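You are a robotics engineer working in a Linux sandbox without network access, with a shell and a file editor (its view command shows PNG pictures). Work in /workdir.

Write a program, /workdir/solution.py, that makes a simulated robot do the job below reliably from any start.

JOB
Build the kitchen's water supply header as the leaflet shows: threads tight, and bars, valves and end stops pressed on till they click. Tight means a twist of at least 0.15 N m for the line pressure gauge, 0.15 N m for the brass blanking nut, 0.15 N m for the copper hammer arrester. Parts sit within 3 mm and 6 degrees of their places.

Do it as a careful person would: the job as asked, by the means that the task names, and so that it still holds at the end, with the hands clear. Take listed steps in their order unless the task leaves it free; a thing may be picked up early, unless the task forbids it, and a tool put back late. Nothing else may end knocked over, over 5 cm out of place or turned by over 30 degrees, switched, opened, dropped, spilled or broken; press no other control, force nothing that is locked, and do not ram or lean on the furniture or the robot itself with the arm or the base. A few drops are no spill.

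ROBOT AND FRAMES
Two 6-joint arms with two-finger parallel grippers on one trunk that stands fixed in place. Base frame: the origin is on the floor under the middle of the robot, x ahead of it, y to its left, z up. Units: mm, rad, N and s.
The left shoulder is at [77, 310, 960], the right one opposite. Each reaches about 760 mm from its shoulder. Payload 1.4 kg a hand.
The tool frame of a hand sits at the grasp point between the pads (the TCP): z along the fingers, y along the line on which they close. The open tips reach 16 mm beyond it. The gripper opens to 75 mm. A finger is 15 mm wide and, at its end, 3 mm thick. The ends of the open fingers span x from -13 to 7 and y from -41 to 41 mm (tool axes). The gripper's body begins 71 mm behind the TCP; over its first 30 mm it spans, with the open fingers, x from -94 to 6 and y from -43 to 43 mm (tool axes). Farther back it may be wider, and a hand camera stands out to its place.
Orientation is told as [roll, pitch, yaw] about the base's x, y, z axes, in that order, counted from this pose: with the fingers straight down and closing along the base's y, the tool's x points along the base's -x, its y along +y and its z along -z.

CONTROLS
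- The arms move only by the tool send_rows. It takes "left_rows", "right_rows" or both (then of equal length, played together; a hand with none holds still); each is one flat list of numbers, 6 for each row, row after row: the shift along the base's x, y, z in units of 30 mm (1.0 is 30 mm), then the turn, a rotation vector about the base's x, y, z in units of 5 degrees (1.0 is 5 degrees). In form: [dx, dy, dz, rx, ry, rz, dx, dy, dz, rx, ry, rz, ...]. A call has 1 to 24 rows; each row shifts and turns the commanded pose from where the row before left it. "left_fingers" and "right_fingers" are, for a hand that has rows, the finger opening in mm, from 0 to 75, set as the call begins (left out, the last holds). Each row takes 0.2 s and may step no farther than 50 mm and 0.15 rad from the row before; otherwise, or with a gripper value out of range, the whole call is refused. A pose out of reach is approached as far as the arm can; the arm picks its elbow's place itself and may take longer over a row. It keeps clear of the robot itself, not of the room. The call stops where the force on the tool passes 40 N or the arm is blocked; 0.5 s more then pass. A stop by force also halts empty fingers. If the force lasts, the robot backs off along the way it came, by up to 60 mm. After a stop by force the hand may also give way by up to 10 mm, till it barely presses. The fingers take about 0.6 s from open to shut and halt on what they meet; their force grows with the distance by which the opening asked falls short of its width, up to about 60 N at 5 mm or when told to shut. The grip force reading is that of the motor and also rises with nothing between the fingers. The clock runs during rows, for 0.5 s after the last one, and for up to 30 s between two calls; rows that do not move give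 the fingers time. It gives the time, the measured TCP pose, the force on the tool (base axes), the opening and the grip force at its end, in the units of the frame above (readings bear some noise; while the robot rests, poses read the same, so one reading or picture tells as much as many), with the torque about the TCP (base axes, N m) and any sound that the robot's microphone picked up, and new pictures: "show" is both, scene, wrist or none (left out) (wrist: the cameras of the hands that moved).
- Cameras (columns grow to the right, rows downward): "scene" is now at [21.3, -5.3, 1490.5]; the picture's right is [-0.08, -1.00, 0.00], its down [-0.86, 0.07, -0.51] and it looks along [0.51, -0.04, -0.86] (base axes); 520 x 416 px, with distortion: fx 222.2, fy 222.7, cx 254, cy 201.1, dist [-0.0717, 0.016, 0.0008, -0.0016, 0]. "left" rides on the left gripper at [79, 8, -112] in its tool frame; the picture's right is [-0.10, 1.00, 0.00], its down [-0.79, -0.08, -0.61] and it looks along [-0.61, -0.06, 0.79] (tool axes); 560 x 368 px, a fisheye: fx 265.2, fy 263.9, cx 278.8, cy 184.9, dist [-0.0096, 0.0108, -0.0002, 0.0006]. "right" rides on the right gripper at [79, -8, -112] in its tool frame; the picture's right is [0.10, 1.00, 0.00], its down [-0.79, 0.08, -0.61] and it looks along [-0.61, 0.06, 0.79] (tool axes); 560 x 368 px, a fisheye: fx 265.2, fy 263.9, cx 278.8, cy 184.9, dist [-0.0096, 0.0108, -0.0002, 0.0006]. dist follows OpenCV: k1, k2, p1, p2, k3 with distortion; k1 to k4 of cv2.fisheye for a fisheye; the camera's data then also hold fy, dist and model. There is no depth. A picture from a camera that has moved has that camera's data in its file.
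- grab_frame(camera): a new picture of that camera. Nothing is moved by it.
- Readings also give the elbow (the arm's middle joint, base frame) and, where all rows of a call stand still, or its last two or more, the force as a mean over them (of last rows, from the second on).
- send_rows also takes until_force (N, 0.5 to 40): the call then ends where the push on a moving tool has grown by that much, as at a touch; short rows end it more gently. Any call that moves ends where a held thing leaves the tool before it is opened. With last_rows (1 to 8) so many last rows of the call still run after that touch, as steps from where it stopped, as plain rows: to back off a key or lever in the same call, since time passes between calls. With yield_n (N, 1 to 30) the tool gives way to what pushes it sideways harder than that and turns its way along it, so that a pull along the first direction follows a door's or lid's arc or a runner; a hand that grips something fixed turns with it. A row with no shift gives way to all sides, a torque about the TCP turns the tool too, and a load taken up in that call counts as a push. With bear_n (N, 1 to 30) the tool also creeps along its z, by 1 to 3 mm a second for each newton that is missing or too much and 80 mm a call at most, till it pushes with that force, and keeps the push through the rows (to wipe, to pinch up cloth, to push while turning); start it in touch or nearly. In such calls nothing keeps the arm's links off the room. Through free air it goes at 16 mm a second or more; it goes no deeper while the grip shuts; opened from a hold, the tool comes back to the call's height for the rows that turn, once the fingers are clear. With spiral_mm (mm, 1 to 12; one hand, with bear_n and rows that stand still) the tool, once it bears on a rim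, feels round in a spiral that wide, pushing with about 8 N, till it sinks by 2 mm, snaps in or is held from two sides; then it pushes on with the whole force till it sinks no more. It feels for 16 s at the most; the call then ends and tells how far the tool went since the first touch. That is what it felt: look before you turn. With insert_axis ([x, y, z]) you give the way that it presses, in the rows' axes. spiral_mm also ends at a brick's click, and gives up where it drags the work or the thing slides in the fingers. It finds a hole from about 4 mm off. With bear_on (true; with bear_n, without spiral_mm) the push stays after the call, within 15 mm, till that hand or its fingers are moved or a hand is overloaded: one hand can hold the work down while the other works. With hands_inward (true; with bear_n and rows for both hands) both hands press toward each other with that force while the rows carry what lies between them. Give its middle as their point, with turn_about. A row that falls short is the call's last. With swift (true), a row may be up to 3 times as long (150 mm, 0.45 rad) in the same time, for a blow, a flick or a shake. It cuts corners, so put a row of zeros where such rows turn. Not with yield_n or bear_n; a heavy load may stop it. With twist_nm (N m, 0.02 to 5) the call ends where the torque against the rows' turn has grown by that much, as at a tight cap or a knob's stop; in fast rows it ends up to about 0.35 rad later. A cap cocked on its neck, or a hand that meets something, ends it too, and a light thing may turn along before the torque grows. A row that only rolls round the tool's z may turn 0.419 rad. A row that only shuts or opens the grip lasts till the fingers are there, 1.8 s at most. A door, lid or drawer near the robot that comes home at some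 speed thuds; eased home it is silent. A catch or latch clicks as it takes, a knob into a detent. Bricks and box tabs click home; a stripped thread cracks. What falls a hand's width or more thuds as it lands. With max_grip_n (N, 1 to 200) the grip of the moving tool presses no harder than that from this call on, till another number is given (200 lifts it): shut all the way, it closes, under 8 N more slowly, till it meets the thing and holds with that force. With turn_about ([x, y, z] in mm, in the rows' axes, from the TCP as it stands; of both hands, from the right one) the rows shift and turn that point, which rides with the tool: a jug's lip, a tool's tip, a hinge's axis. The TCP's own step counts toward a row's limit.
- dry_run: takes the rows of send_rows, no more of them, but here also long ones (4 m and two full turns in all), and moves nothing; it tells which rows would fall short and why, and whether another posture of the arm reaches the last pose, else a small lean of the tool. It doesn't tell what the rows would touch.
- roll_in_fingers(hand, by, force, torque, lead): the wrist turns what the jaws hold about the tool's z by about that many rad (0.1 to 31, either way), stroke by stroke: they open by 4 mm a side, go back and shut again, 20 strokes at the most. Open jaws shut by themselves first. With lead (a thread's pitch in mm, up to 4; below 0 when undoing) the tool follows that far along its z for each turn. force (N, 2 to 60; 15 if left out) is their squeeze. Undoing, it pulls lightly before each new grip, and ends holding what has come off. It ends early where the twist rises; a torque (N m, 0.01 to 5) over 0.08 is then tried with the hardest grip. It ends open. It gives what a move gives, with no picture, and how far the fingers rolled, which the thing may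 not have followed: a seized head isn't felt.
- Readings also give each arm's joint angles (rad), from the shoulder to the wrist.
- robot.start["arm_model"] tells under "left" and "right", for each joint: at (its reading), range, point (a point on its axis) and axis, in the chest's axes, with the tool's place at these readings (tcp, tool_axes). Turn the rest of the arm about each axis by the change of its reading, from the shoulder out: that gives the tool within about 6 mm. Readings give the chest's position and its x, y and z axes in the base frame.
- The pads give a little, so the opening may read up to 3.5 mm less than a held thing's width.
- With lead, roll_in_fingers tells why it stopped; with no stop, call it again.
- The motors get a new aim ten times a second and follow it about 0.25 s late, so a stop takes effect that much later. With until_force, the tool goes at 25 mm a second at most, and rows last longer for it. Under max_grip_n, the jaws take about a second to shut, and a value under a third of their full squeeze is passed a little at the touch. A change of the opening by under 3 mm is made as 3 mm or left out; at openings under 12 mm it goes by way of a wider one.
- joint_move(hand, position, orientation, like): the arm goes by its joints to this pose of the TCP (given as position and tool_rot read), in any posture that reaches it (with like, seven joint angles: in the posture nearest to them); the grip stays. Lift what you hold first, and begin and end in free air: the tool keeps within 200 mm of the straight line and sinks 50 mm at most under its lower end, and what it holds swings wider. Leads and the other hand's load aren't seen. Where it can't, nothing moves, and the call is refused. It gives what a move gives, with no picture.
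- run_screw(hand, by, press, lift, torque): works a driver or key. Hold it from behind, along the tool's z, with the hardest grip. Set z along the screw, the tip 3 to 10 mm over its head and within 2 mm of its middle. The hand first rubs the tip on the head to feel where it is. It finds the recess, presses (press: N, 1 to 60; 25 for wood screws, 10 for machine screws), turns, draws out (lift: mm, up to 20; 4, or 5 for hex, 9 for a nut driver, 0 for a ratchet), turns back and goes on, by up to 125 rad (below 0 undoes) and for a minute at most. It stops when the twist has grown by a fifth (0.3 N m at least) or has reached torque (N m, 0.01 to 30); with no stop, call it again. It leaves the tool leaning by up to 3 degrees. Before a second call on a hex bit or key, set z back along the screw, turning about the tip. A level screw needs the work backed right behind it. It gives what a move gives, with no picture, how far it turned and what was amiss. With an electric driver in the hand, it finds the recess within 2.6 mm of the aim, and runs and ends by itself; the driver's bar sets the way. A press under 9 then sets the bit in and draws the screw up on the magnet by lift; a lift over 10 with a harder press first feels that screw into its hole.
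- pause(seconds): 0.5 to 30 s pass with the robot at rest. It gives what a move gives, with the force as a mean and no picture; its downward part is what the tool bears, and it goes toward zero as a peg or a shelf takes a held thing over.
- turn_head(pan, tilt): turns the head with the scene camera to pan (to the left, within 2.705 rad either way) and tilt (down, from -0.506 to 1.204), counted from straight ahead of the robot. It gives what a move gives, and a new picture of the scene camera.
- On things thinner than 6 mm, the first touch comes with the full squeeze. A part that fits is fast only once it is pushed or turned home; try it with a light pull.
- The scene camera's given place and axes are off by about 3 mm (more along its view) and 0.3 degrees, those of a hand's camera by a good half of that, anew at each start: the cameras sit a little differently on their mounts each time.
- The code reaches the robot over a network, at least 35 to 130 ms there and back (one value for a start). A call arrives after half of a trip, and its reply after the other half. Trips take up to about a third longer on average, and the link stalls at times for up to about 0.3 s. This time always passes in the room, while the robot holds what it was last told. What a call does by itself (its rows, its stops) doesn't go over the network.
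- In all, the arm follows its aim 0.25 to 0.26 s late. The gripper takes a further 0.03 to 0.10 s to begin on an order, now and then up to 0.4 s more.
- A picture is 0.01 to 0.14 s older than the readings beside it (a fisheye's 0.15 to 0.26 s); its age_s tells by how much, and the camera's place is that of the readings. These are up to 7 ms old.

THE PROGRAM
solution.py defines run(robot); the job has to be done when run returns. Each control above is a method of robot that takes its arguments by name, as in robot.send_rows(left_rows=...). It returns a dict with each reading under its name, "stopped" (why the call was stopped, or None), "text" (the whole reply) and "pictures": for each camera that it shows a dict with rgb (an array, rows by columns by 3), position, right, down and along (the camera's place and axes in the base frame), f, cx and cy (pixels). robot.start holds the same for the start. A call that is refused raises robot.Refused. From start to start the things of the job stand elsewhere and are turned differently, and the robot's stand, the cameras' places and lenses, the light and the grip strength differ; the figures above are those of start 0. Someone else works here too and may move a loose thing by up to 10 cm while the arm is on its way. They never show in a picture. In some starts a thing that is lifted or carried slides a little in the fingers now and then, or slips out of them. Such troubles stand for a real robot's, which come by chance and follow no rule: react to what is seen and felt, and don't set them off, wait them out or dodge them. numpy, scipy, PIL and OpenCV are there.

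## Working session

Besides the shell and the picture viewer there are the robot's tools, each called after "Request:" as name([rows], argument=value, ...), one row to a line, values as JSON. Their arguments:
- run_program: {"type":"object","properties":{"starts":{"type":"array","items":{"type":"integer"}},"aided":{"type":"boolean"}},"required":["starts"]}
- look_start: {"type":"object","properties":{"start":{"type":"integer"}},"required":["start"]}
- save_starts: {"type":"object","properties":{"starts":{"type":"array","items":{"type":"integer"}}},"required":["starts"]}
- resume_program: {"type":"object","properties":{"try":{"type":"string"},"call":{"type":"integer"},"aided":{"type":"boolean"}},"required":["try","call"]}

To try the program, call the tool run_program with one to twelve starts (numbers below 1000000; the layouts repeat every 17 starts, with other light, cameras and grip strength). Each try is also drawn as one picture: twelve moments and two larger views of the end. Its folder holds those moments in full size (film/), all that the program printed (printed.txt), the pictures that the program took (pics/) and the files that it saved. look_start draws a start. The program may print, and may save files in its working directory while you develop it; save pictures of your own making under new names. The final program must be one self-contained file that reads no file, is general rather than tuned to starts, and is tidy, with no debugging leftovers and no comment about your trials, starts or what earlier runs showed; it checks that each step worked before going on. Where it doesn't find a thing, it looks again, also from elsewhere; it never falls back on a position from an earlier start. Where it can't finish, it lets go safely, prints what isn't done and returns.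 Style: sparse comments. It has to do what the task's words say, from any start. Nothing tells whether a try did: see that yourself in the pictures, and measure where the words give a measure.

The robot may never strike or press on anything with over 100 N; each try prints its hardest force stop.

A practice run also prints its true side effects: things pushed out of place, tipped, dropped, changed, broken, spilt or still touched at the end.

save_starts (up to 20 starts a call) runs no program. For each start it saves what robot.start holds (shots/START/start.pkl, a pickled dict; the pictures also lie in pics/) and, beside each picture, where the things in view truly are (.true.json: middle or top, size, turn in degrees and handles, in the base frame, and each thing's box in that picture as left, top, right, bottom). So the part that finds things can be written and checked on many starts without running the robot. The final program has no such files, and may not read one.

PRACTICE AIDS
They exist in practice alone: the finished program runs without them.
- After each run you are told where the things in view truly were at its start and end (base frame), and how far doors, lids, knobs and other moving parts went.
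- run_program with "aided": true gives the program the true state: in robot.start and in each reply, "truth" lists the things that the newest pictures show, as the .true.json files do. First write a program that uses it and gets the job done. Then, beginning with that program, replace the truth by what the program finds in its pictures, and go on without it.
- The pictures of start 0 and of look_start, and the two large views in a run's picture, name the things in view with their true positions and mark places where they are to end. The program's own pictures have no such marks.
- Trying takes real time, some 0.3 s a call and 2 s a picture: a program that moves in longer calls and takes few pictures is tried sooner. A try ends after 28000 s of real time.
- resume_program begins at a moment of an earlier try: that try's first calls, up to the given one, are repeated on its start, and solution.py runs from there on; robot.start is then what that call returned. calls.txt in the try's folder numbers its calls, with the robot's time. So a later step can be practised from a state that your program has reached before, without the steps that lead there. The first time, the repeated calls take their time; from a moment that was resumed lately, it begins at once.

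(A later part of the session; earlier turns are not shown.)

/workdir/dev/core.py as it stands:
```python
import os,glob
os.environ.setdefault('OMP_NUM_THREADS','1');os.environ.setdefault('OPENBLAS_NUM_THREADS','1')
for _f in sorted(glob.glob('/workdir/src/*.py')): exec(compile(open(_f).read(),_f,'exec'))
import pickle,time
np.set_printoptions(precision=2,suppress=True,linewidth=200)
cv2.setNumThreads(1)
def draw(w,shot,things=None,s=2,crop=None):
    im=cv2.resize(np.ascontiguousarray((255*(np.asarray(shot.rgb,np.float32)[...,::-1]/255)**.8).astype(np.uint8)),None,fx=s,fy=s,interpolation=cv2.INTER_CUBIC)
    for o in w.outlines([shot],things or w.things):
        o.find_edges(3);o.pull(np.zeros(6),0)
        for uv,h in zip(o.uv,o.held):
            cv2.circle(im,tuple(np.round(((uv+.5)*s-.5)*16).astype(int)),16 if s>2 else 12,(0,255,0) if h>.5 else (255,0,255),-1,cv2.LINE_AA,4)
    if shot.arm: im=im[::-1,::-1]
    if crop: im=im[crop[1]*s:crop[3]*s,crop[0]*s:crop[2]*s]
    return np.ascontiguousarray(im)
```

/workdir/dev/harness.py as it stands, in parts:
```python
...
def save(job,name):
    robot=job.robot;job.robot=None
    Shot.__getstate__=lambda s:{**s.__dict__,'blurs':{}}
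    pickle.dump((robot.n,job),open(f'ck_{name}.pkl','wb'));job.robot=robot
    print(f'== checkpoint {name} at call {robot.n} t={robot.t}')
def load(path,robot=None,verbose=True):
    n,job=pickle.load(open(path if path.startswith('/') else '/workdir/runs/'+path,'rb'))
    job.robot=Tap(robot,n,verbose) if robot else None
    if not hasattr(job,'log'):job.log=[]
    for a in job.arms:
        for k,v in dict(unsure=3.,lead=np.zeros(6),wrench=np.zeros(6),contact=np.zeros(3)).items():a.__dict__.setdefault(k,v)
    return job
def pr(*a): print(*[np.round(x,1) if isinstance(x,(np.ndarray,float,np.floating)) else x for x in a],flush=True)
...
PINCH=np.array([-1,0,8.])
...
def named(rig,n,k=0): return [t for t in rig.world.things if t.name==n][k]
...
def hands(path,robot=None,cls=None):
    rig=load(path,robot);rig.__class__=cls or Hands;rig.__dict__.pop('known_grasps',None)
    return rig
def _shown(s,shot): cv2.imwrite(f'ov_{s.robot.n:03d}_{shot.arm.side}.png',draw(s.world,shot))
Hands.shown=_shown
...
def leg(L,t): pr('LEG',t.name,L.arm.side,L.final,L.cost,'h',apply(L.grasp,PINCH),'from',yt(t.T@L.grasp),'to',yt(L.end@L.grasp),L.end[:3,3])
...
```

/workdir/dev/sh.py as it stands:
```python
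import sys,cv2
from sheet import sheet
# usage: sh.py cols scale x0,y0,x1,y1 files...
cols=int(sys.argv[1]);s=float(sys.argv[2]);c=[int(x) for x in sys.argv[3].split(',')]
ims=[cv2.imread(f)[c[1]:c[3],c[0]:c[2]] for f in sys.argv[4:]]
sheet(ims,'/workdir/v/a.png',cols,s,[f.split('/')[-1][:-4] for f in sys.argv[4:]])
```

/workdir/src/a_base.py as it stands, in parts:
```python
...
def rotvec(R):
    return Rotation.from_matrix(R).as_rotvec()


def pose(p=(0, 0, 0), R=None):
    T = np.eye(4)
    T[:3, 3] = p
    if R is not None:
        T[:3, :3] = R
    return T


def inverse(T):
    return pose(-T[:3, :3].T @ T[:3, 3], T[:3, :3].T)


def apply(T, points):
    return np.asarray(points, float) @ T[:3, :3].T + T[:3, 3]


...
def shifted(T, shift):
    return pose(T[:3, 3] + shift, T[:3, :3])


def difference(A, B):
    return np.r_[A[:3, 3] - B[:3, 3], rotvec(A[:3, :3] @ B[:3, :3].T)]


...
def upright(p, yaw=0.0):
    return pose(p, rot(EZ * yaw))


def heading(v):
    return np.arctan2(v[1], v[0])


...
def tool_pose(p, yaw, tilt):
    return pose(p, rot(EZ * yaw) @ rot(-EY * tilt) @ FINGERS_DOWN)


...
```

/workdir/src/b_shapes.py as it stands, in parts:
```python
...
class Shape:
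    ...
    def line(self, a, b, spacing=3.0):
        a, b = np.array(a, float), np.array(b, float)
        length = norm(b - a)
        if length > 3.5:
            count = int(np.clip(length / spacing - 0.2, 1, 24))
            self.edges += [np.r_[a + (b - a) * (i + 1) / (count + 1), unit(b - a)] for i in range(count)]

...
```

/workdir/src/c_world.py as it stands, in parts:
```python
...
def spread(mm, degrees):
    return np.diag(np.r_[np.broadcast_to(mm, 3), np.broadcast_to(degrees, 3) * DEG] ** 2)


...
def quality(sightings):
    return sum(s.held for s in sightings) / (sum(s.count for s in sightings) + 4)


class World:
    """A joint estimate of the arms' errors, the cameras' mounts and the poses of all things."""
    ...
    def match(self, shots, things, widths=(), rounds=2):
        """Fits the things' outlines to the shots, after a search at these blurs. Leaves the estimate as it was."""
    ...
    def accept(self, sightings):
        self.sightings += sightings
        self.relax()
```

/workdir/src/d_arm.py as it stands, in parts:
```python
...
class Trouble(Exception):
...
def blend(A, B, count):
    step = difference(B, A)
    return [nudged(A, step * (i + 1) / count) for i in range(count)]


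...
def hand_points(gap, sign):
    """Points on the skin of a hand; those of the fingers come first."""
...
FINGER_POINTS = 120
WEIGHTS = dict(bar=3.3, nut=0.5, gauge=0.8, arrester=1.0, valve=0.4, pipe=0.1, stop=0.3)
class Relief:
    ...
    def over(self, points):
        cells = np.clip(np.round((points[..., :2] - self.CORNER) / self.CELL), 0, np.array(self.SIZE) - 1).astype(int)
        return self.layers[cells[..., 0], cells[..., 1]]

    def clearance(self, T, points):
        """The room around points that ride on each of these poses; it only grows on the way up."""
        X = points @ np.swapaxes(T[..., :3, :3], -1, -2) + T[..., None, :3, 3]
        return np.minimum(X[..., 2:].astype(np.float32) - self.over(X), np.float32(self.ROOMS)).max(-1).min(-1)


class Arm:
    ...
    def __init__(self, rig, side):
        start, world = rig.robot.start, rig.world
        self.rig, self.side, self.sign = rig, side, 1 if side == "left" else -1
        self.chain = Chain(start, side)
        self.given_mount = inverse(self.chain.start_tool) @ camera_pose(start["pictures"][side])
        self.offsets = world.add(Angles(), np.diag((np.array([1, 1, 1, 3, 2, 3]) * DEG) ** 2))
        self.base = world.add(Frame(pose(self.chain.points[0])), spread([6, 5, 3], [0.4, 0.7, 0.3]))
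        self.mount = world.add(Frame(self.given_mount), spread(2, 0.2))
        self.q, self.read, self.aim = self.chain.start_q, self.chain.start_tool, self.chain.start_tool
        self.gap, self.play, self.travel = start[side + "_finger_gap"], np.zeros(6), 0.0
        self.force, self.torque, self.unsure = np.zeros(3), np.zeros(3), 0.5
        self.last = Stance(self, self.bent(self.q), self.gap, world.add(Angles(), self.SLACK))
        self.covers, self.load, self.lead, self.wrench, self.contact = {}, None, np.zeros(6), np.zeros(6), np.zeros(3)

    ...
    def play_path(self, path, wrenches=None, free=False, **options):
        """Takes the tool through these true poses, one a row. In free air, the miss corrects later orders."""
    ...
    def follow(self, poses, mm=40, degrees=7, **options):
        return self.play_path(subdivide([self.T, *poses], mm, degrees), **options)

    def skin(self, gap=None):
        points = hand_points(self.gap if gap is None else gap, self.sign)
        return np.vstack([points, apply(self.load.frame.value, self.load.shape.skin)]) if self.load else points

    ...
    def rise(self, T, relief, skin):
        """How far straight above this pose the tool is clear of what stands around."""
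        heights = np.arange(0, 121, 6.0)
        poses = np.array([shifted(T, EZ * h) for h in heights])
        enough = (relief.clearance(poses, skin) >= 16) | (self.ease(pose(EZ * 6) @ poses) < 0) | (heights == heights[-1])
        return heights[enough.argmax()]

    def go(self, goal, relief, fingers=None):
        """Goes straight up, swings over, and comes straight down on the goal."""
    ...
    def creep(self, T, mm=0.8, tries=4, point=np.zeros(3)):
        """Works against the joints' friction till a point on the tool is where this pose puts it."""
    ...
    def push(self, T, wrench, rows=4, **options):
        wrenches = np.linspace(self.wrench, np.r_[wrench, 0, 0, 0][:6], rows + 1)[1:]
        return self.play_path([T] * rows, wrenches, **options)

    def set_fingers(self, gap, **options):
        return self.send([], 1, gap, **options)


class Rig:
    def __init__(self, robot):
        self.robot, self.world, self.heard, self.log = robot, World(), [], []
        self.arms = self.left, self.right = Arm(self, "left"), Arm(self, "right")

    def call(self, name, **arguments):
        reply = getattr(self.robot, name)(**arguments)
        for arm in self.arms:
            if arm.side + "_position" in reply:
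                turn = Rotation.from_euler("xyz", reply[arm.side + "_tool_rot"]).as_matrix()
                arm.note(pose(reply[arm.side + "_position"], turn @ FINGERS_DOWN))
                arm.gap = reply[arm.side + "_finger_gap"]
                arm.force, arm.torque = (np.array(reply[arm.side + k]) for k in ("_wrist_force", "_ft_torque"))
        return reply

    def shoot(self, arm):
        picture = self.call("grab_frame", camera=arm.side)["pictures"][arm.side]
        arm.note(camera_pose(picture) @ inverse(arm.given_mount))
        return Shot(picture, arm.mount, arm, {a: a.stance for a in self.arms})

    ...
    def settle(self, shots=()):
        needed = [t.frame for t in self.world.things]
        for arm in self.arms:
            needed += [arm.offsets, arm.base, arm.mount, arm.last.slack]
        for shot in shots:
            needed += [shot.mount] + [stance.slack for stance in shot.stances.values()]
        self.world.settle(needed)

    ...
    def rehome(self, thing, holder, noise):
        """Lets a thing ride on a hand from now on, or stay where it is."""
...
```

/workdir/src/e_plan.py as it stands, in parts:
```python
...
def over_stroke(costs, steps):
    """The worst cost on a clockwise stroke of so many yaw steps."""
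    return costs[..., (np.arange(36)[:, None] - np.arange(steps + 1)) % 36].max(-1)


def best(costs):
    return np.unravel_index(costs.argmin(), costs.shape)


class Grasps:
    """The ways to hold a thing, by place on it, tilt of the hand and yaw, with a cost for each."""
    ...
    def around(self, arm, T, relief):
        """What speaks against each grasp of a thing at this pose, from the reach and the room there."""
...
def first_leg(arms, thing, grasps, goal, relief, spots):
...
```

```bash
cd /workdir; head -14 runs/018_start3/printed.txt; ls runs/018_start3; python3 dev/sh.py 4 0.8 360,200,760,700 runs/018_start3/ov_*
```

```text
[ 0.3 -0.3 -1.3  0.5 -0.6 -0. ]
  seen blue valve changed [ 0.2  0.   1.3 -0.3 -0.3  0.6] q 73 off [ 0.4 -0.2  0.   0.2 -0.9  0.6]
LEG blue pipe right True 0.3 h [ 0.  0. 52.] from (88, 30) to (30, 30) [486.5 -30.8 834.4]
seen 0.7
shut n 506 t 662.9 dq [ 0.2  0.6 -0.4 -0.2  0.2  0.4] F [-1.5  0.2  0. ] M [-0.3  0.1 -0.1] gap 14.9 55.6
[-1.8 -0.4 12.9 -0.3  0.   0. ]
  seen blue pipe changed [ 0.4 -0.5 -0.1  0.6  0.1 -0.3] q 70 off [-1.6 -0.5 12.9 -0.8 -0.2  0.1]
== checkpoint pipeover at call 509 t=668.0
(0, 0) 4 [-0.2 -0.1  6.2] [ 1.3 -0.  -0.3] [ -0.7  -1.1 -14.1  -0.5   0.8  -0. ]
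(1.5, 0) 5 [ 1.3 -0.1  2.7] [3.5 3.3 0.2] [ 4.5  1.7  0.4  0.2 -0.5  0.1]
(0, 2) 4 [-0.1  2.2  3.5] [2.6 4.  0.1] [ 2.5  4.1  0.1  0.4 -0.6  0.2]
(-2.5, 0) 4 [-2.5  0.6  4.8] [ 1.3  2.4 -0.3] [ 1.4  2.1 -0.2  0.6 -0.7 -0.1]
(0, -3) 3 [ 0.3 -3.8  3.6] [ 1.7 -3.3  0.1] [ 1.6 -3.   0.2  0.  -0.6  0.3]
(0, 0.01) 4 [-0.1  0.9  3.9] [ 0.9 -0.5 -3.6] [ -0.1  -1.1 -11.3  -0.3   0.4   0.1]
calls.pkl
calls.txt
ck_pipedone.pkl
ck_pipeon.pkl
ck_pipeover.pkl
ck_stopdone.pkl
ck_stopon.pkl
ck_stopover.pkl
film
film.png
ov_501_right.png
ov_503_right.png
ov_509_right.png
ov_544_right.png
ov_553_right.png
ov_556_right.png
ov_558_right.png
ov_563_right.png
ov_601_right.png
ov_608_right.png
ov_611_right.png
pics
printed.txt
solution.py
```

View /workdir/v/a.png

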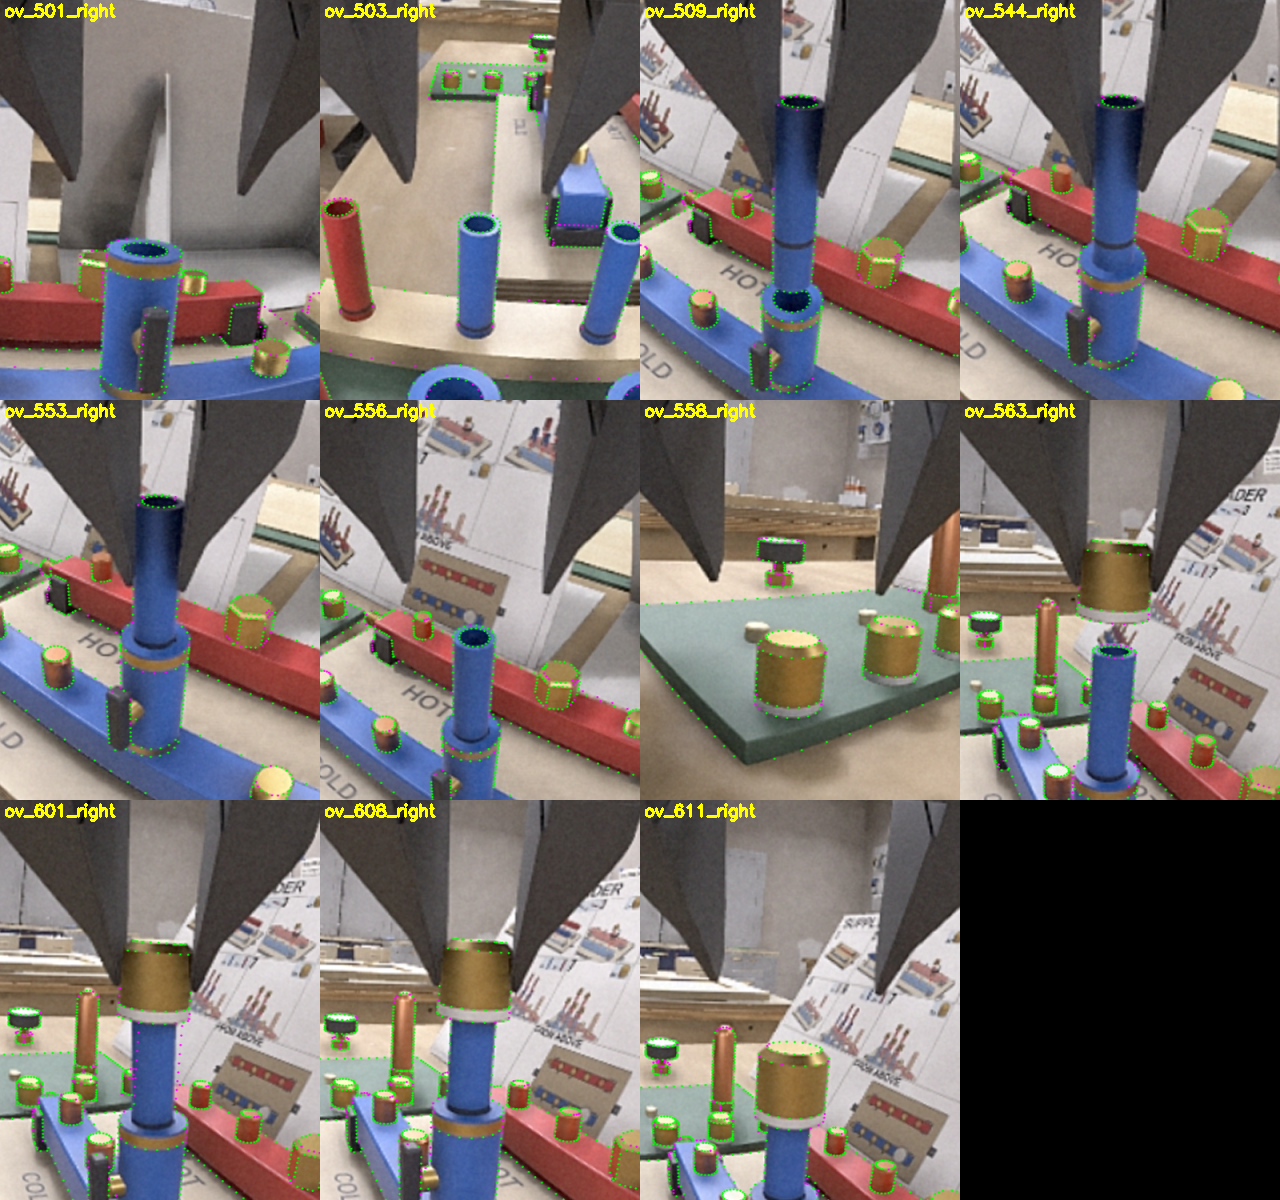

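```bash
cd /workdir
cat > src/f_work.py <<'EOF'
# ---------------------------------------------------------------- handling

# How far over its seat a part first meets its mate, and below what height it has surely slipped in.
MATES = dict(bar=(22, 16), valve=(18, 14.8), pipe=(21, 17), stop=(18.6, 13.5),
             nut=(11.4, 9.9), gauge=(11.4, 9.9), arrester=(11.4, 9.9))
PITCH = 1.5


class Lost(Trouble):
    """A thing isn't where it was thought to be."""


def orbit(T, centre, angle, step=8):
    count = int(abs(angle) / DEG / step) + 1
    return [upright(centre, a) @ pose(-centre) @ T for a in np.linspace(0, angle, count + 1)[1:]]


def downward(forces):
    return -np.outer(forces, np.eye(6)[2])


class Hands(Rig):
    def home(self, arm):
        goal = tool_pose((330, arm.sign * 430, 950), 0, 15 * DEG)
        if norm(arm.T[:3, 3] - goal[:3, 3]) > 30:
            arm.go(goal, self.relief())

    def clear_for(self, arm):
        self.home(self.left if arm is self.right else self.right)

    def look(self, arm, thing=None, doubts=()):
        """Takes a picture and learns from it. Tells if it shows this thing, within one of these doubts about its pose."""
        shot, world, found = self.shoot(arm), self.world, []
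        for mm, degrees in doubts:
            frame = thing.frame
            self.rehome(thing, thing.holder, spread(mm, degrees))
            found = world.match([shot], [thing], (6, 3, 1.5) if np.max(mm) > 3 else (3, 1.5))
            if quality(found) > 0.45:
                world.accept(found)
                break
            thing.frame = frame
        near = [t for t in world.things if t is not thing and norm(t.p - arm.T[:3, 3]) < 200 + t.shape.reach]
        world.accept([s for s in world.match([shot], near) if s.held > 0.4 * s.count])
        self.settle()
        self.shown(shot, thing, quality(found))
        return quality(found) > 0.45

    def shown(self, *a):
        pass

    def spots(self, relief):
        spots = apply(self.world.things[0].T, [[x, y, -18] for x in (-150, -190) for y in range(-120, 121, 40)])
        return [s for s in spots if relief.over(s + RING * 10)[:, -1].max() < s[2] + 2]

    def grasps(self, thing):
        known = self.__dict__.setdefault("known_grasps", {})
        return known.get(thing.name) or known.setdefault(thing.name, Grasps(thing))

    def plan(self, thing, goal):
        relief = self.relief([thing])
        return first_leg(self.arms, thing, self.grasps(thing), goal, relief, self.spots(relief))

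    def opening(self, arm, thing, poses):
        """The finger gap that leaves the most room around a thing."""
        relief, width = self.relief([thing]), WIDTHS[thing.kind]
        spares = np.array([10, 14, 18, 24, 30])
        fingers = [hand_points(width + spare, arm.sign)[:FINGER_POINTS] for spare in spares]
        room = np.minimum(spares / 2, [relief.clearance(np.array(poses), points).min() + 2 for points in fingers])
        return min(75, width + spares[np.argmax(room + spares / 100)])

    def reach(self, arm, thing, grasp, gap):
        """Brings the open fingers around a thing, if a look from above it finds it in place."""
        self.clear_for(arm)
        relief = self.relief()
        above = max(25, arm.rise(thing.T @ grasp, relief, arm.skin(gap)))
        arm.go(shifted(thing.T @ grasp, EZ * above), relief, gap)
        if not self.look(arm, thing, [([1, 1, 0.2], [0.3, 0.3, 2])]):
            raise Lost(f"the {thing.name} isn't where it was")
        arm.follow([thing.T @ grasp], mm=12, rest=1, free=True)
        arm.creep(thing.T @ grasp, 1.4, point=PINCH)

    def take(self, arm, thing, grasp):
        self.reach(arm, thing, grasp, self.opening(arm, thing, [thing.T @ grasp]))
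        arm.set_fingers(0)
        self.rehome(thing, arm, spread(1, 1.5))
        self.check_grip(arm)

    def check_grip(self, arm):
        if arm.gap < WIDTHS[arm.load.kind] - 6:
            thing = arm.load
            self.rehome(thing, None, spread(1, 1))
            raise Lost(f"the {thing.name} isn't in the fingers")

    def check_load(self, arm):
        self.check_grip(arm)
        if not self.look(arm, arm.load, [(1, 2), ([4, 1, 4], [2, 8, 4]), ([7, 2, 7], [4, 20, 10])]):
            raise Trouble(f"the {arm.load.name} can't be made out in the fingers")

    def release(self, arm, T):
        """Takes the force off the held thing, lets go of it and rises clear."""
        thing = arm.load
        arm.push(T, [0, 0, -WEIGHTS[thing.kind]], 2 + int(abs(arm.wrench[2]) / 5))
        self.rehome(thing, None, spread(0.7, 1))
        arm.wrench = np.zeros(6)
        arm.set_fingers(self.opening(arm, thing, [T]))
        self.withdraw(arm, T)

    def withdraw(self, arm, T):
        arm.follow([shifted(T, EZ * max(25, arm.rise(T, self.relief(), arm.skin())))], mm=12, rest=1, free=True)

    @staticmethod
    def holding(arm, T, height=0.0, aside=0.0):
        """The tool's pose that puts the held thing at this pose, or over it."""
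        return shifted(T, EZ * height + aside) @ inverse(arm.load.frame.value)

    def set_down(self, arm, T):
        thing = arm.load
        arm.go(self.holding(arm, T, 14), self.relief())
        self.check_load(arm)
        arm.follow([self.holding(arm, T, 4)], mm=4, free=True)
        arm.play_path([self.holding(arm, T, h) for h in (2, 0, -1, -1)], downward([0, 0, 1, 2]))
        self.release(arm, self.holding(arm, T))
        thing.frame.value = upright([*thing.p[:2], T[2, 3]], heading(thing.T[:3, 0]))
        if not self.look(arm, thing, [([1.5, 1.5, 0.2], [0.2, 0.2, 3])]):
            raise Lost(f"the {thing.name} didn't stay where it was put")

    def lower(self, arm, place):
        """Brings the held thing down on its mate, trying around the aim till it slips in."""
        thing = arm.load
        lip, caught = MATES[thing.kind]
        arm.go(self.holding(arm, place(), lip + 11), self.relief())
        for attempt in range(14):
            if attempt % 2 == 0:
                self.check_load(arm)
            aside = RING[7 * attempt % 20] * np.clip(0.3 * (attempt - 2), 0, 1.8)
            T = self.holding(arm, place(), lip, aside)
            arm.follow([shifted(T, EZ * 4)], mm=4, free=True)
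            arm.creep(shifted(T, EZ * 4), point=thing.frame.value[:3, 3])
            if thing.kind == "bar":
                arm.follow([shifted(T, -EZ * 10)], mm=3, rest=1)
            else:
                arm.play_path([shifted(T, EZ * h) for h in (1.5, -1, -1, -1, -1, -1)], downward([0, 0, 1, 2.5, 4, 4]), rest=1)
            if thing.kind in THREADED or thing.kind == "bar":
                self.check_load(arm)
            ends = apply(inverse(place()) @ thing.T, [[-120, 0, 0], [120, 0, 0]] if thing.kind == "bar" else [[0, 0, 0]])
            self.trace("lower", thing, attempt, ends, difference(thing.T, place()))
            if ends[:, 2].max() < caught:
                return
            arm.push(T, [0, 0, 0], 2)
            arm.follow([shifted(T, EZ * 11)], mm=5, free=True)
        raise Trouble(f"the {thing.name} doesn't go in")

    def trace(self, *a):
        pass

    def press(self, arm, place):
        """Pushes the held thing home, harder and harder till it clicks; a pipe only has to reach its stop."""
        thing, clicks = arm.load, self.clicks
        for force in (4, 9, 15, 21, 27, 33):
            T = self.holding(arm, place())
            path = blend(arm.T, T, 4) if force == 4 else [T] * 3
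            arm.play_path(path, downward(np.linspace(-arm.wrench[2], force, len(path) + 1)[1:]), rest=1)
            height = thing.p[2] - place()[2, 3]
            self.trace("press", thing, force, arm.force, difference(thing.T, place()))
            if self.clicks > clicks or thing.kind == "pipe" and force > 4 and height < 2:
                return True
        return False

    def best_stroke(self, thing, seat):
        grasps, relief, choices = self.grasps(thing), self.relief([thing]), []
        for arm in self.arms:
            costs = grasps.base + np.maximum(*(grasps.around(arm, upright(p), relief) for p in (thing.p, seat[:3, 3])))
            for steps in (3, 4, 6, 9, 12):
                stroke = over_stroke(costs, steps)
                choices.append((stroke.min() + 20 / steps, arm, grasps.poses[best(stroke)], YAWS[steps]))
        return min(choices, key=lambda choice: choice[0])[1:]

    def screw(self, thing, seat):
        """Turns a part that has caught its thread, stroke by stroke, till it is tight."""
        arm, grasp, angle = self.best_stroke(thing, seat)
        centre, height = seat[:3, 3], thing.p[2] - seat[2, 3]
        stroke = orbit(pose(centre) @ grasp, centre, -angle)
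        gap = self.opening(arm, thing, stroke)
        self.trace("stroke", thing, arm.side, apply(grasp, PINCH), angle / DEG, gap)
        self.reach(arm, thing, inverse(thing.T) @ pose(centre + EZ * height) @ grasp, gap)
        twists = []
        for count in range(int(12 * 2 * np.pi / angle)):
            start = pose(centre + EZ * height) @ grasp
            arm.creep(start, 3, point=PINCH)
            path, tight = orbit(start, centre, -angle, 8 if height > 1 else 4), False
            pieces = [[start] * 3 + path] if height > 1 else [[start] * 3] + [path[i:i + 3] for i in range(0, len(path), 3)]
            for piece in pieces:
                arm.play_path(piece, downward([3] * len(piece)), fingers=0)
                lag = difference(arm.T, piece[-1])[5] / DEG
                self.trace("turn", thing, count, height, lag, arm.torque[2] * 10, arm.gap)
                if height > 1:
                    twists.append(arm.torque[2])
                elif arm.torque[2] > np.median(twists or [0.1]) + 0.4:
                    tight = True
                    break
            end = piece[-1]
            if tight:
                self.rehome(thing, arm, spread(0.5, 10))
                return self.release(arm, end)
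            height -= PITCH * angle / (2 * np.pi)
            arm.play_path([end] * 3 + orbit(end, centre, angle), fingers=gap, rest=1, free=True)
            thing.frame.value = upright([*thing.p[:2], centre[2] + height], heading(thing.T[:3, 0]) - angle)
            if count % 4 == 3 or height < 1.5:
                if not self.look(arm, thing, [([0.3, 0.3, 1], [1, 1, 15]), (2, [3, 3, 20])]):
                    raise Lost(f"the {thing.name} has left its thread")
                height = thing.p[2] - centre[2]
            if height < 0.1 and self.__dict__.setdefault('low', []).append(1) is None and len(self.low) > 4:
                self.low = []
                return self.withdraw(arm, start)
        raise Trouble(f"the {thing.name} doesn't get tight")
EOF
python3 - <<'EOF'
s=open('/workdir/src/d_arm.py').read()
s=s.replace("self.robot, self.world, self.heard, self.log = robot, World(), [], []","self.robot, self.world, self.clicks, self.log = robot, World(), 0, []")
s=s.replace("""        reply = getattr(self.robot, name)(**arguments)
""","""        reply = getattr(self.robot, name)(**arguments)
        sounds = " ".join(line for line in reply["text"].splitlines() if line.startswith("heard"))
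        self.clicks += sounds.count("snap") + sounds.count("click")
""")
s=s.replace("self.contact = {}, None, np.zeros(6), np.zeros(6), np.zeros(3)","self.contact = {}, None, np.zeros(6), np.zeros(6), PINCH")
open('/workdir/src/d_arm.py','w').write(s)
s=open('/workdir/dev/harness.py').read()
s=s.replace("def _shown(s,shot): cv2.imwrite(f'ov_{s.robot.n:03d}_{shot.arm.side}.png',draw(s.world,shot))","""def _shown(s,shot,t=None,q=0):
    cv2.imwrite(f'ov_{s.robot.n:04d}_{shot.arm.side}.jpg',draw(s.world,shot))
    if t: pr(f'  #{s.robot.n} look',t.name,'q',round(q*100),t.p,rotvec(t.T[:3,:3])/DEG)
def _trace(s,tag,t,*a): pr(f'  #{s.robot.n} t={s.robot.t}',tag,t.name,*[x*[1,1,1,57.3,57.3,57.3] if np.shape(x)==(6,) else np.ravel(x) if np.ndim(x)>1 else x for x in a])
Hands.trace=_trace""")
s=s.replace("rig.__dict__.pop('known_grasps',None)","rig.__dict__.pop('known_grasps',None);rig.__dict__.setdefault('clicks',0)\n    for a in rig.arms:a.contact=PINCH")
open('/workdir/dev/harness.py','w').write(s)
EOF
cat > solution.py <<'EOF'
import sys; sys.path.insert(0,'/workdir/dev')
from harness import *
def run(robot):
    rig=hands('018_start3/ck_stopdone.pkl',robot);w=rig.world;board=w.things[0]
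    for n,c in (('gauge','blue'),('arrester','red')):
        t=named(rig,n);bar=named(rig,c+' bar');seat=bar.T@upright([90,0,27.8])
        while True:
            L=rig.plan(t,seat);leg(L,t);a=L.arm
            rig.take(a,t,L.grasp);pr('gap',a.gap)
            if L.final:break
            rig.set_down(a,L.end)
        rel=inverse(bar.T)@L.end;place=lambda:bar.T@rel
        rig.lower(a,place);save(rig,n+'on')
        T=rig.holding(a,place(),8.7);P=orbit(T,seat[:3,3],-60*DEG,6)
        a.play_path(P,downward([4]*len(P)));rig.check_load(a);rig.release(a,P[-1]);rig.look(a,t,[(1,3)])
        save(rig,n+'caught')
        rig.screw(t,seat);rig.look(a,t,[(1,3)])
        save(rig,n+'tight')
EOF
```

```text
(no output)
```

Request:
resume_program(try="018_start3", call=611)

```text
start 3: the program crashed; ended at 1472 s after 305 calls; force stops 0; side effects: none; picture: runs/019_start3/film.png
truly, at the start (base frame, mm): red test pipe middle [373.0, -213.0, 787.0], turned -92.0 degrees; red test pipe middle [541.0, -220.0, 787.0], turned -92.0 degrees; blue test pipe middle [429.0, -215.0, 787.0], turned -92.0 degrees; blue test pipe middle [597.0, -222.0, 787.0], turned -92.0 degrees; blue test pipe middle [485.0, -217.0, 787.0], turned -92.0 degrees; red header bar middle [470.0, 356.0, 773.0], turned 4.0 degrees; red push-fit valve middle [370.0, -285.0, 779.0], turned -2.0 degrees; brass end stop middle [370.0, 206.0, 763.0], turned -86.0 degrees; red push-fit valve middle [538.0, -292.0, 779.0], turned -2.0 degrees; brass end stop middle [537.0, 219.0, 763.0], turned -86.0 degrees; blue header bar middle [479.0, -355.0, 773.0], turned -2.0 degrees; blue push-fit valve middle [426.0, -287.0, 779.0], turned -2.0 degrees; brass end stop middle [426.0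, 211.0, 763.0], turned -86.0 degrees; blue push-fit valve middle [594.0, -294.0, 779.0], turned -2.0 degrees; brass end stop middle [593.0, 223.0, 763.0], turned -86.0 degrees; blue push-fit valve middle [482.0, -289.0, 779.0], turned -2.0 degrees
truly, at the end (base frame, mm): red test pipe middle [373.0, -213.0, 787.0], turned -92.0 degrees; red test pipe middle [541.0, -220.0, 787.0], turned -92.0 degrees; blue test pipe middle [488.0, -30.0, 868.0], turned -142.0 degrees; blue test pipe middle [597.0, -222.0, 787.0], turned -92.0 degrees; blue test pipe middle [485.0, -217.0, 787.0], turned -92.0 degrees; red header bar middle [588.0, 11.0, 789.0], turned -90.0 degrees; red push-fit valve middle [370.0, -285.0, 779.0], turned -2.0 degrees; brass end stop middle [488.0, -30.0, 900.0], turned -79.0 degrees; red push-fit valve middle [538.0, -292.0, 779.0], turned -2.0 degrees; brass end stop middle [537.0, 219.0, 763.0], turned -86.0 degrees; blue header bar middle [488.0, 11.0, 789.0], turned -90.0 degrees; blue push-fit valve middle [426.0, -287.0, 779.0], turned -2.0 degrees; brass end stop middle [426.0, 211.0, 763.0], turned -86.0 degrees; blue push-fit valve middle [482.0, -30.0, 823.0], turned -91.0 degrees; brass end stop middle [593.0, 223.0, 763.0], turned -86.0 degrees; blue push-fit valve middle [482.0, -289.0, 779.0], turned -2.0 degrees
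arrester q 65 [586.7 -94.1 796. ] [ -0.4   0.3 -38.5]
  #871 t=1348.8 turn arrester 32 1.9 1.2 4.5 23.7
  #873 look arrester q 56 [586.7 -94.2 795.8] [  -0.6    0.1 -118.9]
  #874 t=1356.7 turn arrester 33 1.7 0.8 4.4 23.7
  #876 look arrester q 65 [586.9 -93.7 795.9] [  0.3   0.1 141.4]
  #877 t=1364.6 turn arrester 34 1.8 0.8 2.7 23.7
  #879 look arrester q 61 [586.6 -94.3 795.8] [ 0.1  0.5 78.5]
  #880 t=1372.6 turn arrester 35 1.6 0.3 3.5 23.7
  #882 look arrester q 60 [586.5 -94.7 795.9] [ -1.6   0.5 -19.6]
  #883 t=1380.5 turn arrester 36 1.7 1.1 3.5 23.7
  #885 look arrester q 64 [587.  -93.7 795.9] [  0.1   0.3 -98.9]
  #886 t=1388.4 turn arrester 37 1.8 0.7 3.6 23.7
  #888 look arrester q 59 [586.8 -93.9 795.8] [  -0.6   -0.4 -179.5]
  #889 stopped in row 15 (right hand): the held thing left the tool; the commanded pose is now the measured one ['stopped in row 15 (right hand): the held thing left the tool; the commanded pose is now the measured one']
  #889 t=1396.9 turn arrester 38 1.7 2.1 -0.2 0.0
  #891 look arrester q 67 [586.8 -94.1 795.8] [-0.2  1.  82.3]
  #892 t=1404.9 turn arrester 39 1.6 1.0 2.7 23.7
  #894 look arrester q 61 [586.4 -94.9 795.9] [-1.5  0.9 -6.2]
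  #895 t=1412.9 turn arrester 40 1.8 1.1 2.7 23.7
  #897 look arrester q 64 [586.5 -94.6 795.9] [ -1.1  -0.3 -97.8]
  #898 t=1421.0 turn arrester 41 1.8 0.7 3.6 23.7
  #900 look arrester q 59 [586.5 -94.8 796. ] [  1.1   1.9 178.8]
  #901 t=1429.0 turn arrester 42 1.9 0.9 3.5 23.7
  #903 t=1436.4 turn arrester 43 1.5 0.8 3.7 23.7
  #905 look arrester q 60 [586.2 -95.4 796. ] [-1.6  0.9  1.4]
  #906 t=1444.4 turn arrester 44 1.9 1.0 3.5 23.7
  #908 look arrester q 62 [586.5 -94.9 796.2] [ -1.   -0.2 -98. ]
  #909 t=1452.4 turn arrester 45 2.1 0.9 2.1 23.7
  #911 t=1459.9 turn arrester 46 1.7 1.2 4.1 23.7
  #913 look arrester q 65 [587.  -93.9 796.1] [ 0.1  0.  81. ]
  #914 t=1467.9 turn arrester 47 2.0 1.2 1.5 23.7
  #916 look arrester q 59 [586.7 -94.1 796. ] [ -0.4   0.4 -23.1]
Traceback (most recent call last):
  File "solution.py", line 17, in run
    rig.screw(t,seat);rig.look(a,t,[(1,3)])
    ~~~~~~~~~^^^^^^^^
  File "/workdir/src/f_work.py", line 215, in screw
    raise Trouble(f"the {thing.name} doesn't get tight")
core.Trouble: the arrester doesn't get tight
```

```bash
cd /workdir; cut -c1-150 runs/019_start3/printed.txt | head -150; grep -n "right" runs/019_start3/printed.txt | head
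```

```text
LEG gauge left False 2.6 h [ 0.  0. 39.] from (20, 15) to (0, 15) [387.9  39.6 740.1]
  #614 look gauge q 75 [513.8 472.3 739.8] [ 0.   0.3 51.6]
gap 48.9
  #621 look gauge q 69 [384.5  44.3 752.5] [ 0.4  0.1 30. ]
  #627 look gauge q 68 [386.7  40.4 739.8] [-0.2  0.  28.6]
LEG gauge right True 0.4 h [ 0.  0. 39.] from (-1, 40) to (100, 40) [487.7 -90.3 794. ]
  #630 look gauge q 66 [386.6  40.6 739.8] [-0.   0.2 28.9]
gap 48.7
  #637 look gauge q 65 [483.7 -92.  815.1] [ -0.1   0.  130.3]
  #641 look gauge q 65 [487.6 -90.5 799.8] [ -0.1   0.3 129.9]
  #641 t=846.9 lower gauge 0 [-0.2  0.1  5.7] [-0.  -0.2  5.7 -0.3  0.6 -0.1]
== checkpoint gaugeon at call 641 t=846.9
  #643 look gauge q 73 [488.1 -90.1 799.4] [-0.1  0.4 69.2]
  #647 look gauge q 60 [488.  -90.7 799.5] [-0.2  0.1 69.4]
== checkpoint gaugecaught at call 647 t=854.9
  #647 t=854.9 stroke gauge right [ 0.  0. 39.] 60.0 75
  #649 look gauge q 73 [487.8 -90.8 799.6] [-0.2  0.  68.7]
  #651 t=863.0 turn gauge 0 5.4 0.0 1.0 48.9
  #653 t=868.8 turn gauge 1 5.2 -0.6 0.9 48.9
  #655 t=874.6 turn gauge 2 4.9 0.4 0.5 48.9
  #657 t=880.5 turn gauge 3 4.7 0.1 0.5 48.9
  #659 look gauge q 66 [487.9 -90.6 798.7] [   0.3   -0.4 -170.6]
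  #660 t=886.8 turn gauge 4 4.6 0.5 1.3 48.9
  #662 t=892.7 turn gauge 5 4.4 -0.1 -0.7 48.9
  #664 t=898.5 turn gauge 6 4.1 -0.3 0.8 48.9
  #666 t=904.3 turn gauge 7 3.9 0.2 0.6 48.9
  #668 look gauge q 64 [487.7 -90.4 797.7] [ -0.1  -0.2 -50.9]
  #669 t=910.7 turn gauge 8 3.6 0.0 0.8 48.9
  #671 t=916.5 turn gauge 9 3.4 -0.0 1.2 48.9
  #673 t=922.3 turn gauge 10 3.1 0.2 0.8 48.9
  #675 t=928.2 turn gauge 11 2.9 0.3 0.7 48.9
  #677 look gauge q 65 [487.7 -90.3 796.7] [-0.3 -0.1 69.4]
  #678 t=934.5 turn gauge 12 2.7 -0.3 0.7 48.9
  #680 t=940.3 turn gauge 13 2.4 0.5 0.7 48.9
  #682 t=946.1 turn gauge 14 2.2 0.4 0.2 48.9
  #684 t=951.9 turn gauge 15 1.9 0.5 0.2 48.9
  #686 look gauge q 66 [487.7 -90.5 795.9] [   0.2   -0.5 -170.3]
  #687 t=958.2 turn gauge 16 1.8 0.2 0.6 48.9
  #689 t=964.0 turn gauge 17 1.6 -0.1 1.2 48.9
  #691 look gauge q 64 [487.7 -90.4 795.3] [-0.2  0.1 70.7]
  #692 t=970.2 turn gauge 18 1.3 -0.3 0.4 48.9
  #694 look gauge q 66 [487.8 -90.5 795.2] [-0.2 -0.2 10.1]
  #695 t=976.6 turn gauge 19 1.2 0.1 0.6 48.9
  #697 look gauge q 69 [487.7 -90.6 795. ] [ -0.2  -0.  -49.3]
  #698 t=981.8 turn gauge 20 1.0 0.1 0.1 48.9
  #699 t=983.0 turn gauge 20 1.0 0.0 0.1 48.9
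  #700 t=984.1 turn gauge 20 1.0 -0.1 1.5 48.9
  #701 t=985.3 turn gauge 20 1.0 -0.1 1.0 48.9
  #702 t=986.5 turn gauge 20 1.0 0.1 0.3 48.9
  #703 t=987.8 turn gauge 20 1.0 -0.0 1.1 48.9
  #705 look gauge q 63 [487.7 -90.4 794.6] [  -0.1   -0.5 -109.6]
  #706 t=993.1 turn gauge 21 0.5 0.3 -0.5 48.9
  #707 t=994.3 turn gauge 21 0.5 0.6 0.5 48.9
  #708 t=995.5 turn gauge 21 0.5 0.3 0.4 48.9
  #709 t=996.7 turn gauge 21 0.5 -0.1 1.1 48.9
  #710 t=998.0 turn gauge 21 0.5 0.1 0.7 48.9
  #711 t=999.2 turn gauge 21 0.5 -0.0 0.9 48.9
  #713 look gauge q 65 [487.8 -90.5 794.5] [   0.2   -0.3 -170.1]
  #714 t=1004.4 turn gauge 22 0.4 0.2 -0.3 48.9
  #715 t=1005.6 turn gauge 22 0.4 -0.0 0.4 48.9
  #716 t=1006.8 turn gauge 22 0.4 0.1 0.5 48.9
  #717 t=1008.0 turn gauge 22 0.4 0.1 1.1 48.9
  #718 t=1009.4 turn gauge 22 0.4 0.6 2.4 48.9
  #719 t=1010.5 turn gauge 22 0.4 1.1 2.9 48.9
  #721 look gauge q 69 [487.8 -90.5 794.3] [ -0.3   0.2 131.4]
  #722 t=1015.6 turn gauge 23 0.2 0.1 1.1 48.9
  #723 t=1016.9 turn gauge 23 0.2 1.8 5.7 48.5
  #727 look gauge q 68 [487.6 -90.7 794.2] [ -0.1   0.2 129.1]
== checkpoint gaugetight at call 727 t=1020.7
LEG arrester left True 2.9 h [ 0.  0. 80.] from (-54, 55) to (-10, 54) [588.  -90.4 794.1]
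  #730 look arrester q 67 [558.6 292.5 749.5] [ -0.2  -0.2 -24.4]
gap 24.1
  #736 look arrester q 62 [585.4 -88.6 812.7] [ 0.4 -1.2 18. ]
  #739 look arrester q 62 [590.3 -92.2 807.2] [ 0.1  0.  23.4]
  #739 t=1042.9 lower arrester 0 [ 1.5 -2.4 13.1] [ 2.3 -1.8 13.1  0.  -0.6  3.3]
  #746 look arrester q 62 [589.2 -91.8 807.1] [-0.2  0.2 18.6]
  #746 t=1050.6 lower arrester 1 [ 0.5 -1.7 13. ] [ 1.2 -1.4 13.  -0.3 -0.4 -1.4]
  #749 look arrester q 63 [586.7 -89.2 810.3] [ 0.1  0.5 18. ]
  #756 look arrester q 61 [586.8 -91.4 807.2] [ 1.   2.7 20.7]
  #756 t=1059.4 lower arrester 2 [-1.6 -0.5 13. ] [-1.2 -1.  13.1  0.5  2.3  0.6]
  #764 look arrester q 64 [591.1 -92.2 807.2] [-0.9 -1.5 17.8]
  #764 t=1067.4 lower arrester 3 [ 2.2 -2.7 13.1] [ 3.1 -1.8 13.1 -0.7 -2.2 -2.3]
  #767 look arrester q 67 [590.8 -91.6 814.9] [-1.1 -2.3 18.1]
  #774 look arrester q 58 [581.  -88.8 801.9] [ 1.7  3.2 22.2]
  #774 t=1076.5 lower arrester 4 [-6.1  3.9  7.7] [-7.   1.6  7.8  1.1  2.8  2.2]
== checkpoint arresteron at call 774 t=1076.5
  #776 look arrester q 62 [586.2 -84.9 801.3] [  1.1   1.2 -41.4]
  #780 look arrester q 68 [587.2 -86.9 801.9] [  0.2   0.2 -41.9]
== checkpoint arrestercaught at call 780 t=1083.5
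  #780 t=1083.5 stroke arrester right [ 0.  0. 62.] 90.0 54.4
  #783 look arrester q 59 [583.6 -87.2 802.1] [ -0.6  -0.5 -42.3]
  #788 t=1100.5 turn arrester 0 7.8 -0.1 0.1 23.7
  #790 t=1108.2 turn arrester 1 7.4 0.1 0.4 23.7
  #792 t=1115.6 turn arrester 2 7.0 0.1 0.9 23.7
  #794 t=1123.0 turn arrester 3 6.7 0.1 0.9 23.5
  #796 look arrester q 69 [587.4 -92.  799.4] [  1.9   0.3 -37.4]
  #797 t=1131.1 turn arrester 4 5.3 -0.2 0.7 23.7
  #799 t=1138.5 turn arrester 5 4.9 0.4 1.2 23.5
  #801 t=1146.1 turn arrester 6 4.5 0.1 0.8 23.5
  #803 t=1153.5 turn arrester 7 4.2 0.2 0.7 23.5
  #805 look arrester q 69 [587.4 -92.4 798.1] [  1.4   0.2 -35.3]
  #806 t=1161.4 turn arrester 8 4.0 0.1 1.0 23.5
  #808 t=1168.9 turn arrester 9 3.6 0.1 0.5 23.5
  #810 t=1176.4 turn arrester 10 3.2 0.3 0.4 23.5
  #812 t=1183.8 turn arrester 11 2.9 0.2 0.1 23.5
  #814 look arrester q 68 [587.3 -92.5 796.8] [  0.5   0.2 -34.8]
  #815 t=1191.8 turn arrester 12 2.7 0.2 1.2 23.5
  #817 t=1199.2 turn arrester 13 2.3 0.4 0.4 23.5
  #819 t=1206.6 turn arrester 14 1.9 0.6 0.5 23.5
  #821 t=1214.0 turn arrester 15 1.5 1.3 2.8 23.7
  #823 look arrester q 67 [587.2 -92.7 795.5] [  0.7   0.3 -38.6]
  #824 t=1222.0 turn arrester 16 1.4 1.1 2.6 23.7
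  #826 look arrester q 61 [586.8 -93.6 795.6] [  -0.2    0.3 -142.3]
  #827 t=1229.8 turn arrester 17 1.5 1.3 2.8 21.8
  #829 look arrester q 69 [586.9 -93.6 795.8] [  0.3   0.5 142. ]
  #830 t=1237.8 turn arrester 18 1.7 1.6 4.3 23.3
  #832 look arrester q 61 [586.7 -94.  795.6] [-0.5  1.  57.4]
  #833 t=1245.7 turn arrester 19 1.5 0.7 2.9 23.7
  #835 look arrester q 64 [586.8 -94.  795.9] [  0.4   0.3 -38.3]
  #836 t=1253.7 turn arrester 20 1.8 0.9 4.1 23.7
  #838 look arrester q 62 [586.8 -93.8 795.9] [  -0.8   -0.5 -142.6]
  #839 t=1261.5 turn arrester 21 1.7 0.8 3.1 23.7
  #841 look arrester q 65 [586.6 -94.2 796. ] [  0.4   0.9 142.3]
  #842 t=1269.6 turn arrester 22 1.8 1.0 4.1 23.7
  #844 look arrester q 61 [586.4 -95.  795.9] [-0.7  1.3 60. ]
  #845 t=1277.8 turn arrester 23 1.8 0.8 3.6 23.7
  #847 look arrester q 64 [586.5 -94.7 796. ] [ -1.1   0.3 -37.9]
  #848 t=1285.7 turn arrester 24 1.8 1.2 3.4 23.7
  #850 look arrester q 60 [586.5 -94.9 795.9] [  -1.4   -1.3 -140.4]
  #851 t=1293.6 turn arrester 25 1.8 0.7 3.3 23.7
  #853 look arrester q 63 [586.5 -94.8 795.8] [  0.3   1.6 142.1]
  #854 t=1301.5 turn arrester 26 1.6 1.2 2.6 23.7
  #856 look arrester q 58 [586.5 -95.1 796. ] [-0.8  1.  44.5]
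  #857 t=1309.5 turn arrester 27 1.8 1.0 3.7 23.7
  #859 look arrester q 63 [586.5 -94.6 796. ] [ -1.5   0.2 -37.7]
  #860 t=1317.4 turn arrester 28 1.9 0.8 3.3 23.7
  #862 t=1324.8 turn arrester 29 1.5 0.9 3.7 23.7
  #864 look arrester q 64 [586.7 -94.3 795.9] [  0.3   1.6 142.4]
  #865 t=1332.8 turn arrester 30 1.7 0.7 1.7 23.5
  #867 look arrester q 61 [586.7 -94.  796. ] [-0.2  0.5 36. ]
  #868 t=1340.8 turn arrester 31 1.8 1.1 4.1 23.7
  #870 look arrester q 65 [586.7 -94.1 796. ] [ -0.4   0.3 -38.5]
  #871 t=1348.8 turn arrester 32 1.9 1.2 4.5 23.7
  #873 look arrester q 56 [586.7 -94.2 795.8] [  -0.6    0.1 -118.9]
  #874 t=1356.7 turn arrester 33 1.7 0.8 4.4 23.7
  #876 look arrester q 65 [586.9 -93.7 795.9] [  0.3   0.1 141.4]
  #877 t=1364.6 turn arrester 34 1.8 0.8 2.7 23.7
  #879 look arrester q 61 [586.6 -94.3 795.8] [ 0.1  0.5 78.5]
  #880 t=1372.6 turn arrester 35 1.6 0.3 3.5 23.7
  #882 look arrester q 60 [586.5 -94.7 795.9] [ -1.6   0.5 -19.6]
6:LEG gauge right True 0.4 h [ 0.  0. 39.] from (-1, 40) to (100, 40) [487.7 -90.3 794. ]
16:  #647 t=854.9 stroke gauge right [ 0.  0. 39.] 60.0 75
90:  #780 t=1083.5 stroke arrester right [ 0.  0. 62.] 90.0 54.4
155:  #889 stopped in row 15 (right hand): the held thing left the tool; the commanded pose is now the measured one ['stopped in row 15 (right hand): the held thing left the tool; the commanded pose is now the measured one']
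```

```bash
cd /workdir; R=runs/019_start3; python3 dev/sh.py 5 0.8 400,180,720,736 $R/ov_073[069]* $R/ov_0746* $R/ov_0774* $R/ov_0776* $R/ov_0783* $R/ov_0796* $R/ov_0823* $R/ov_0916*
```

```text
(no output)
```

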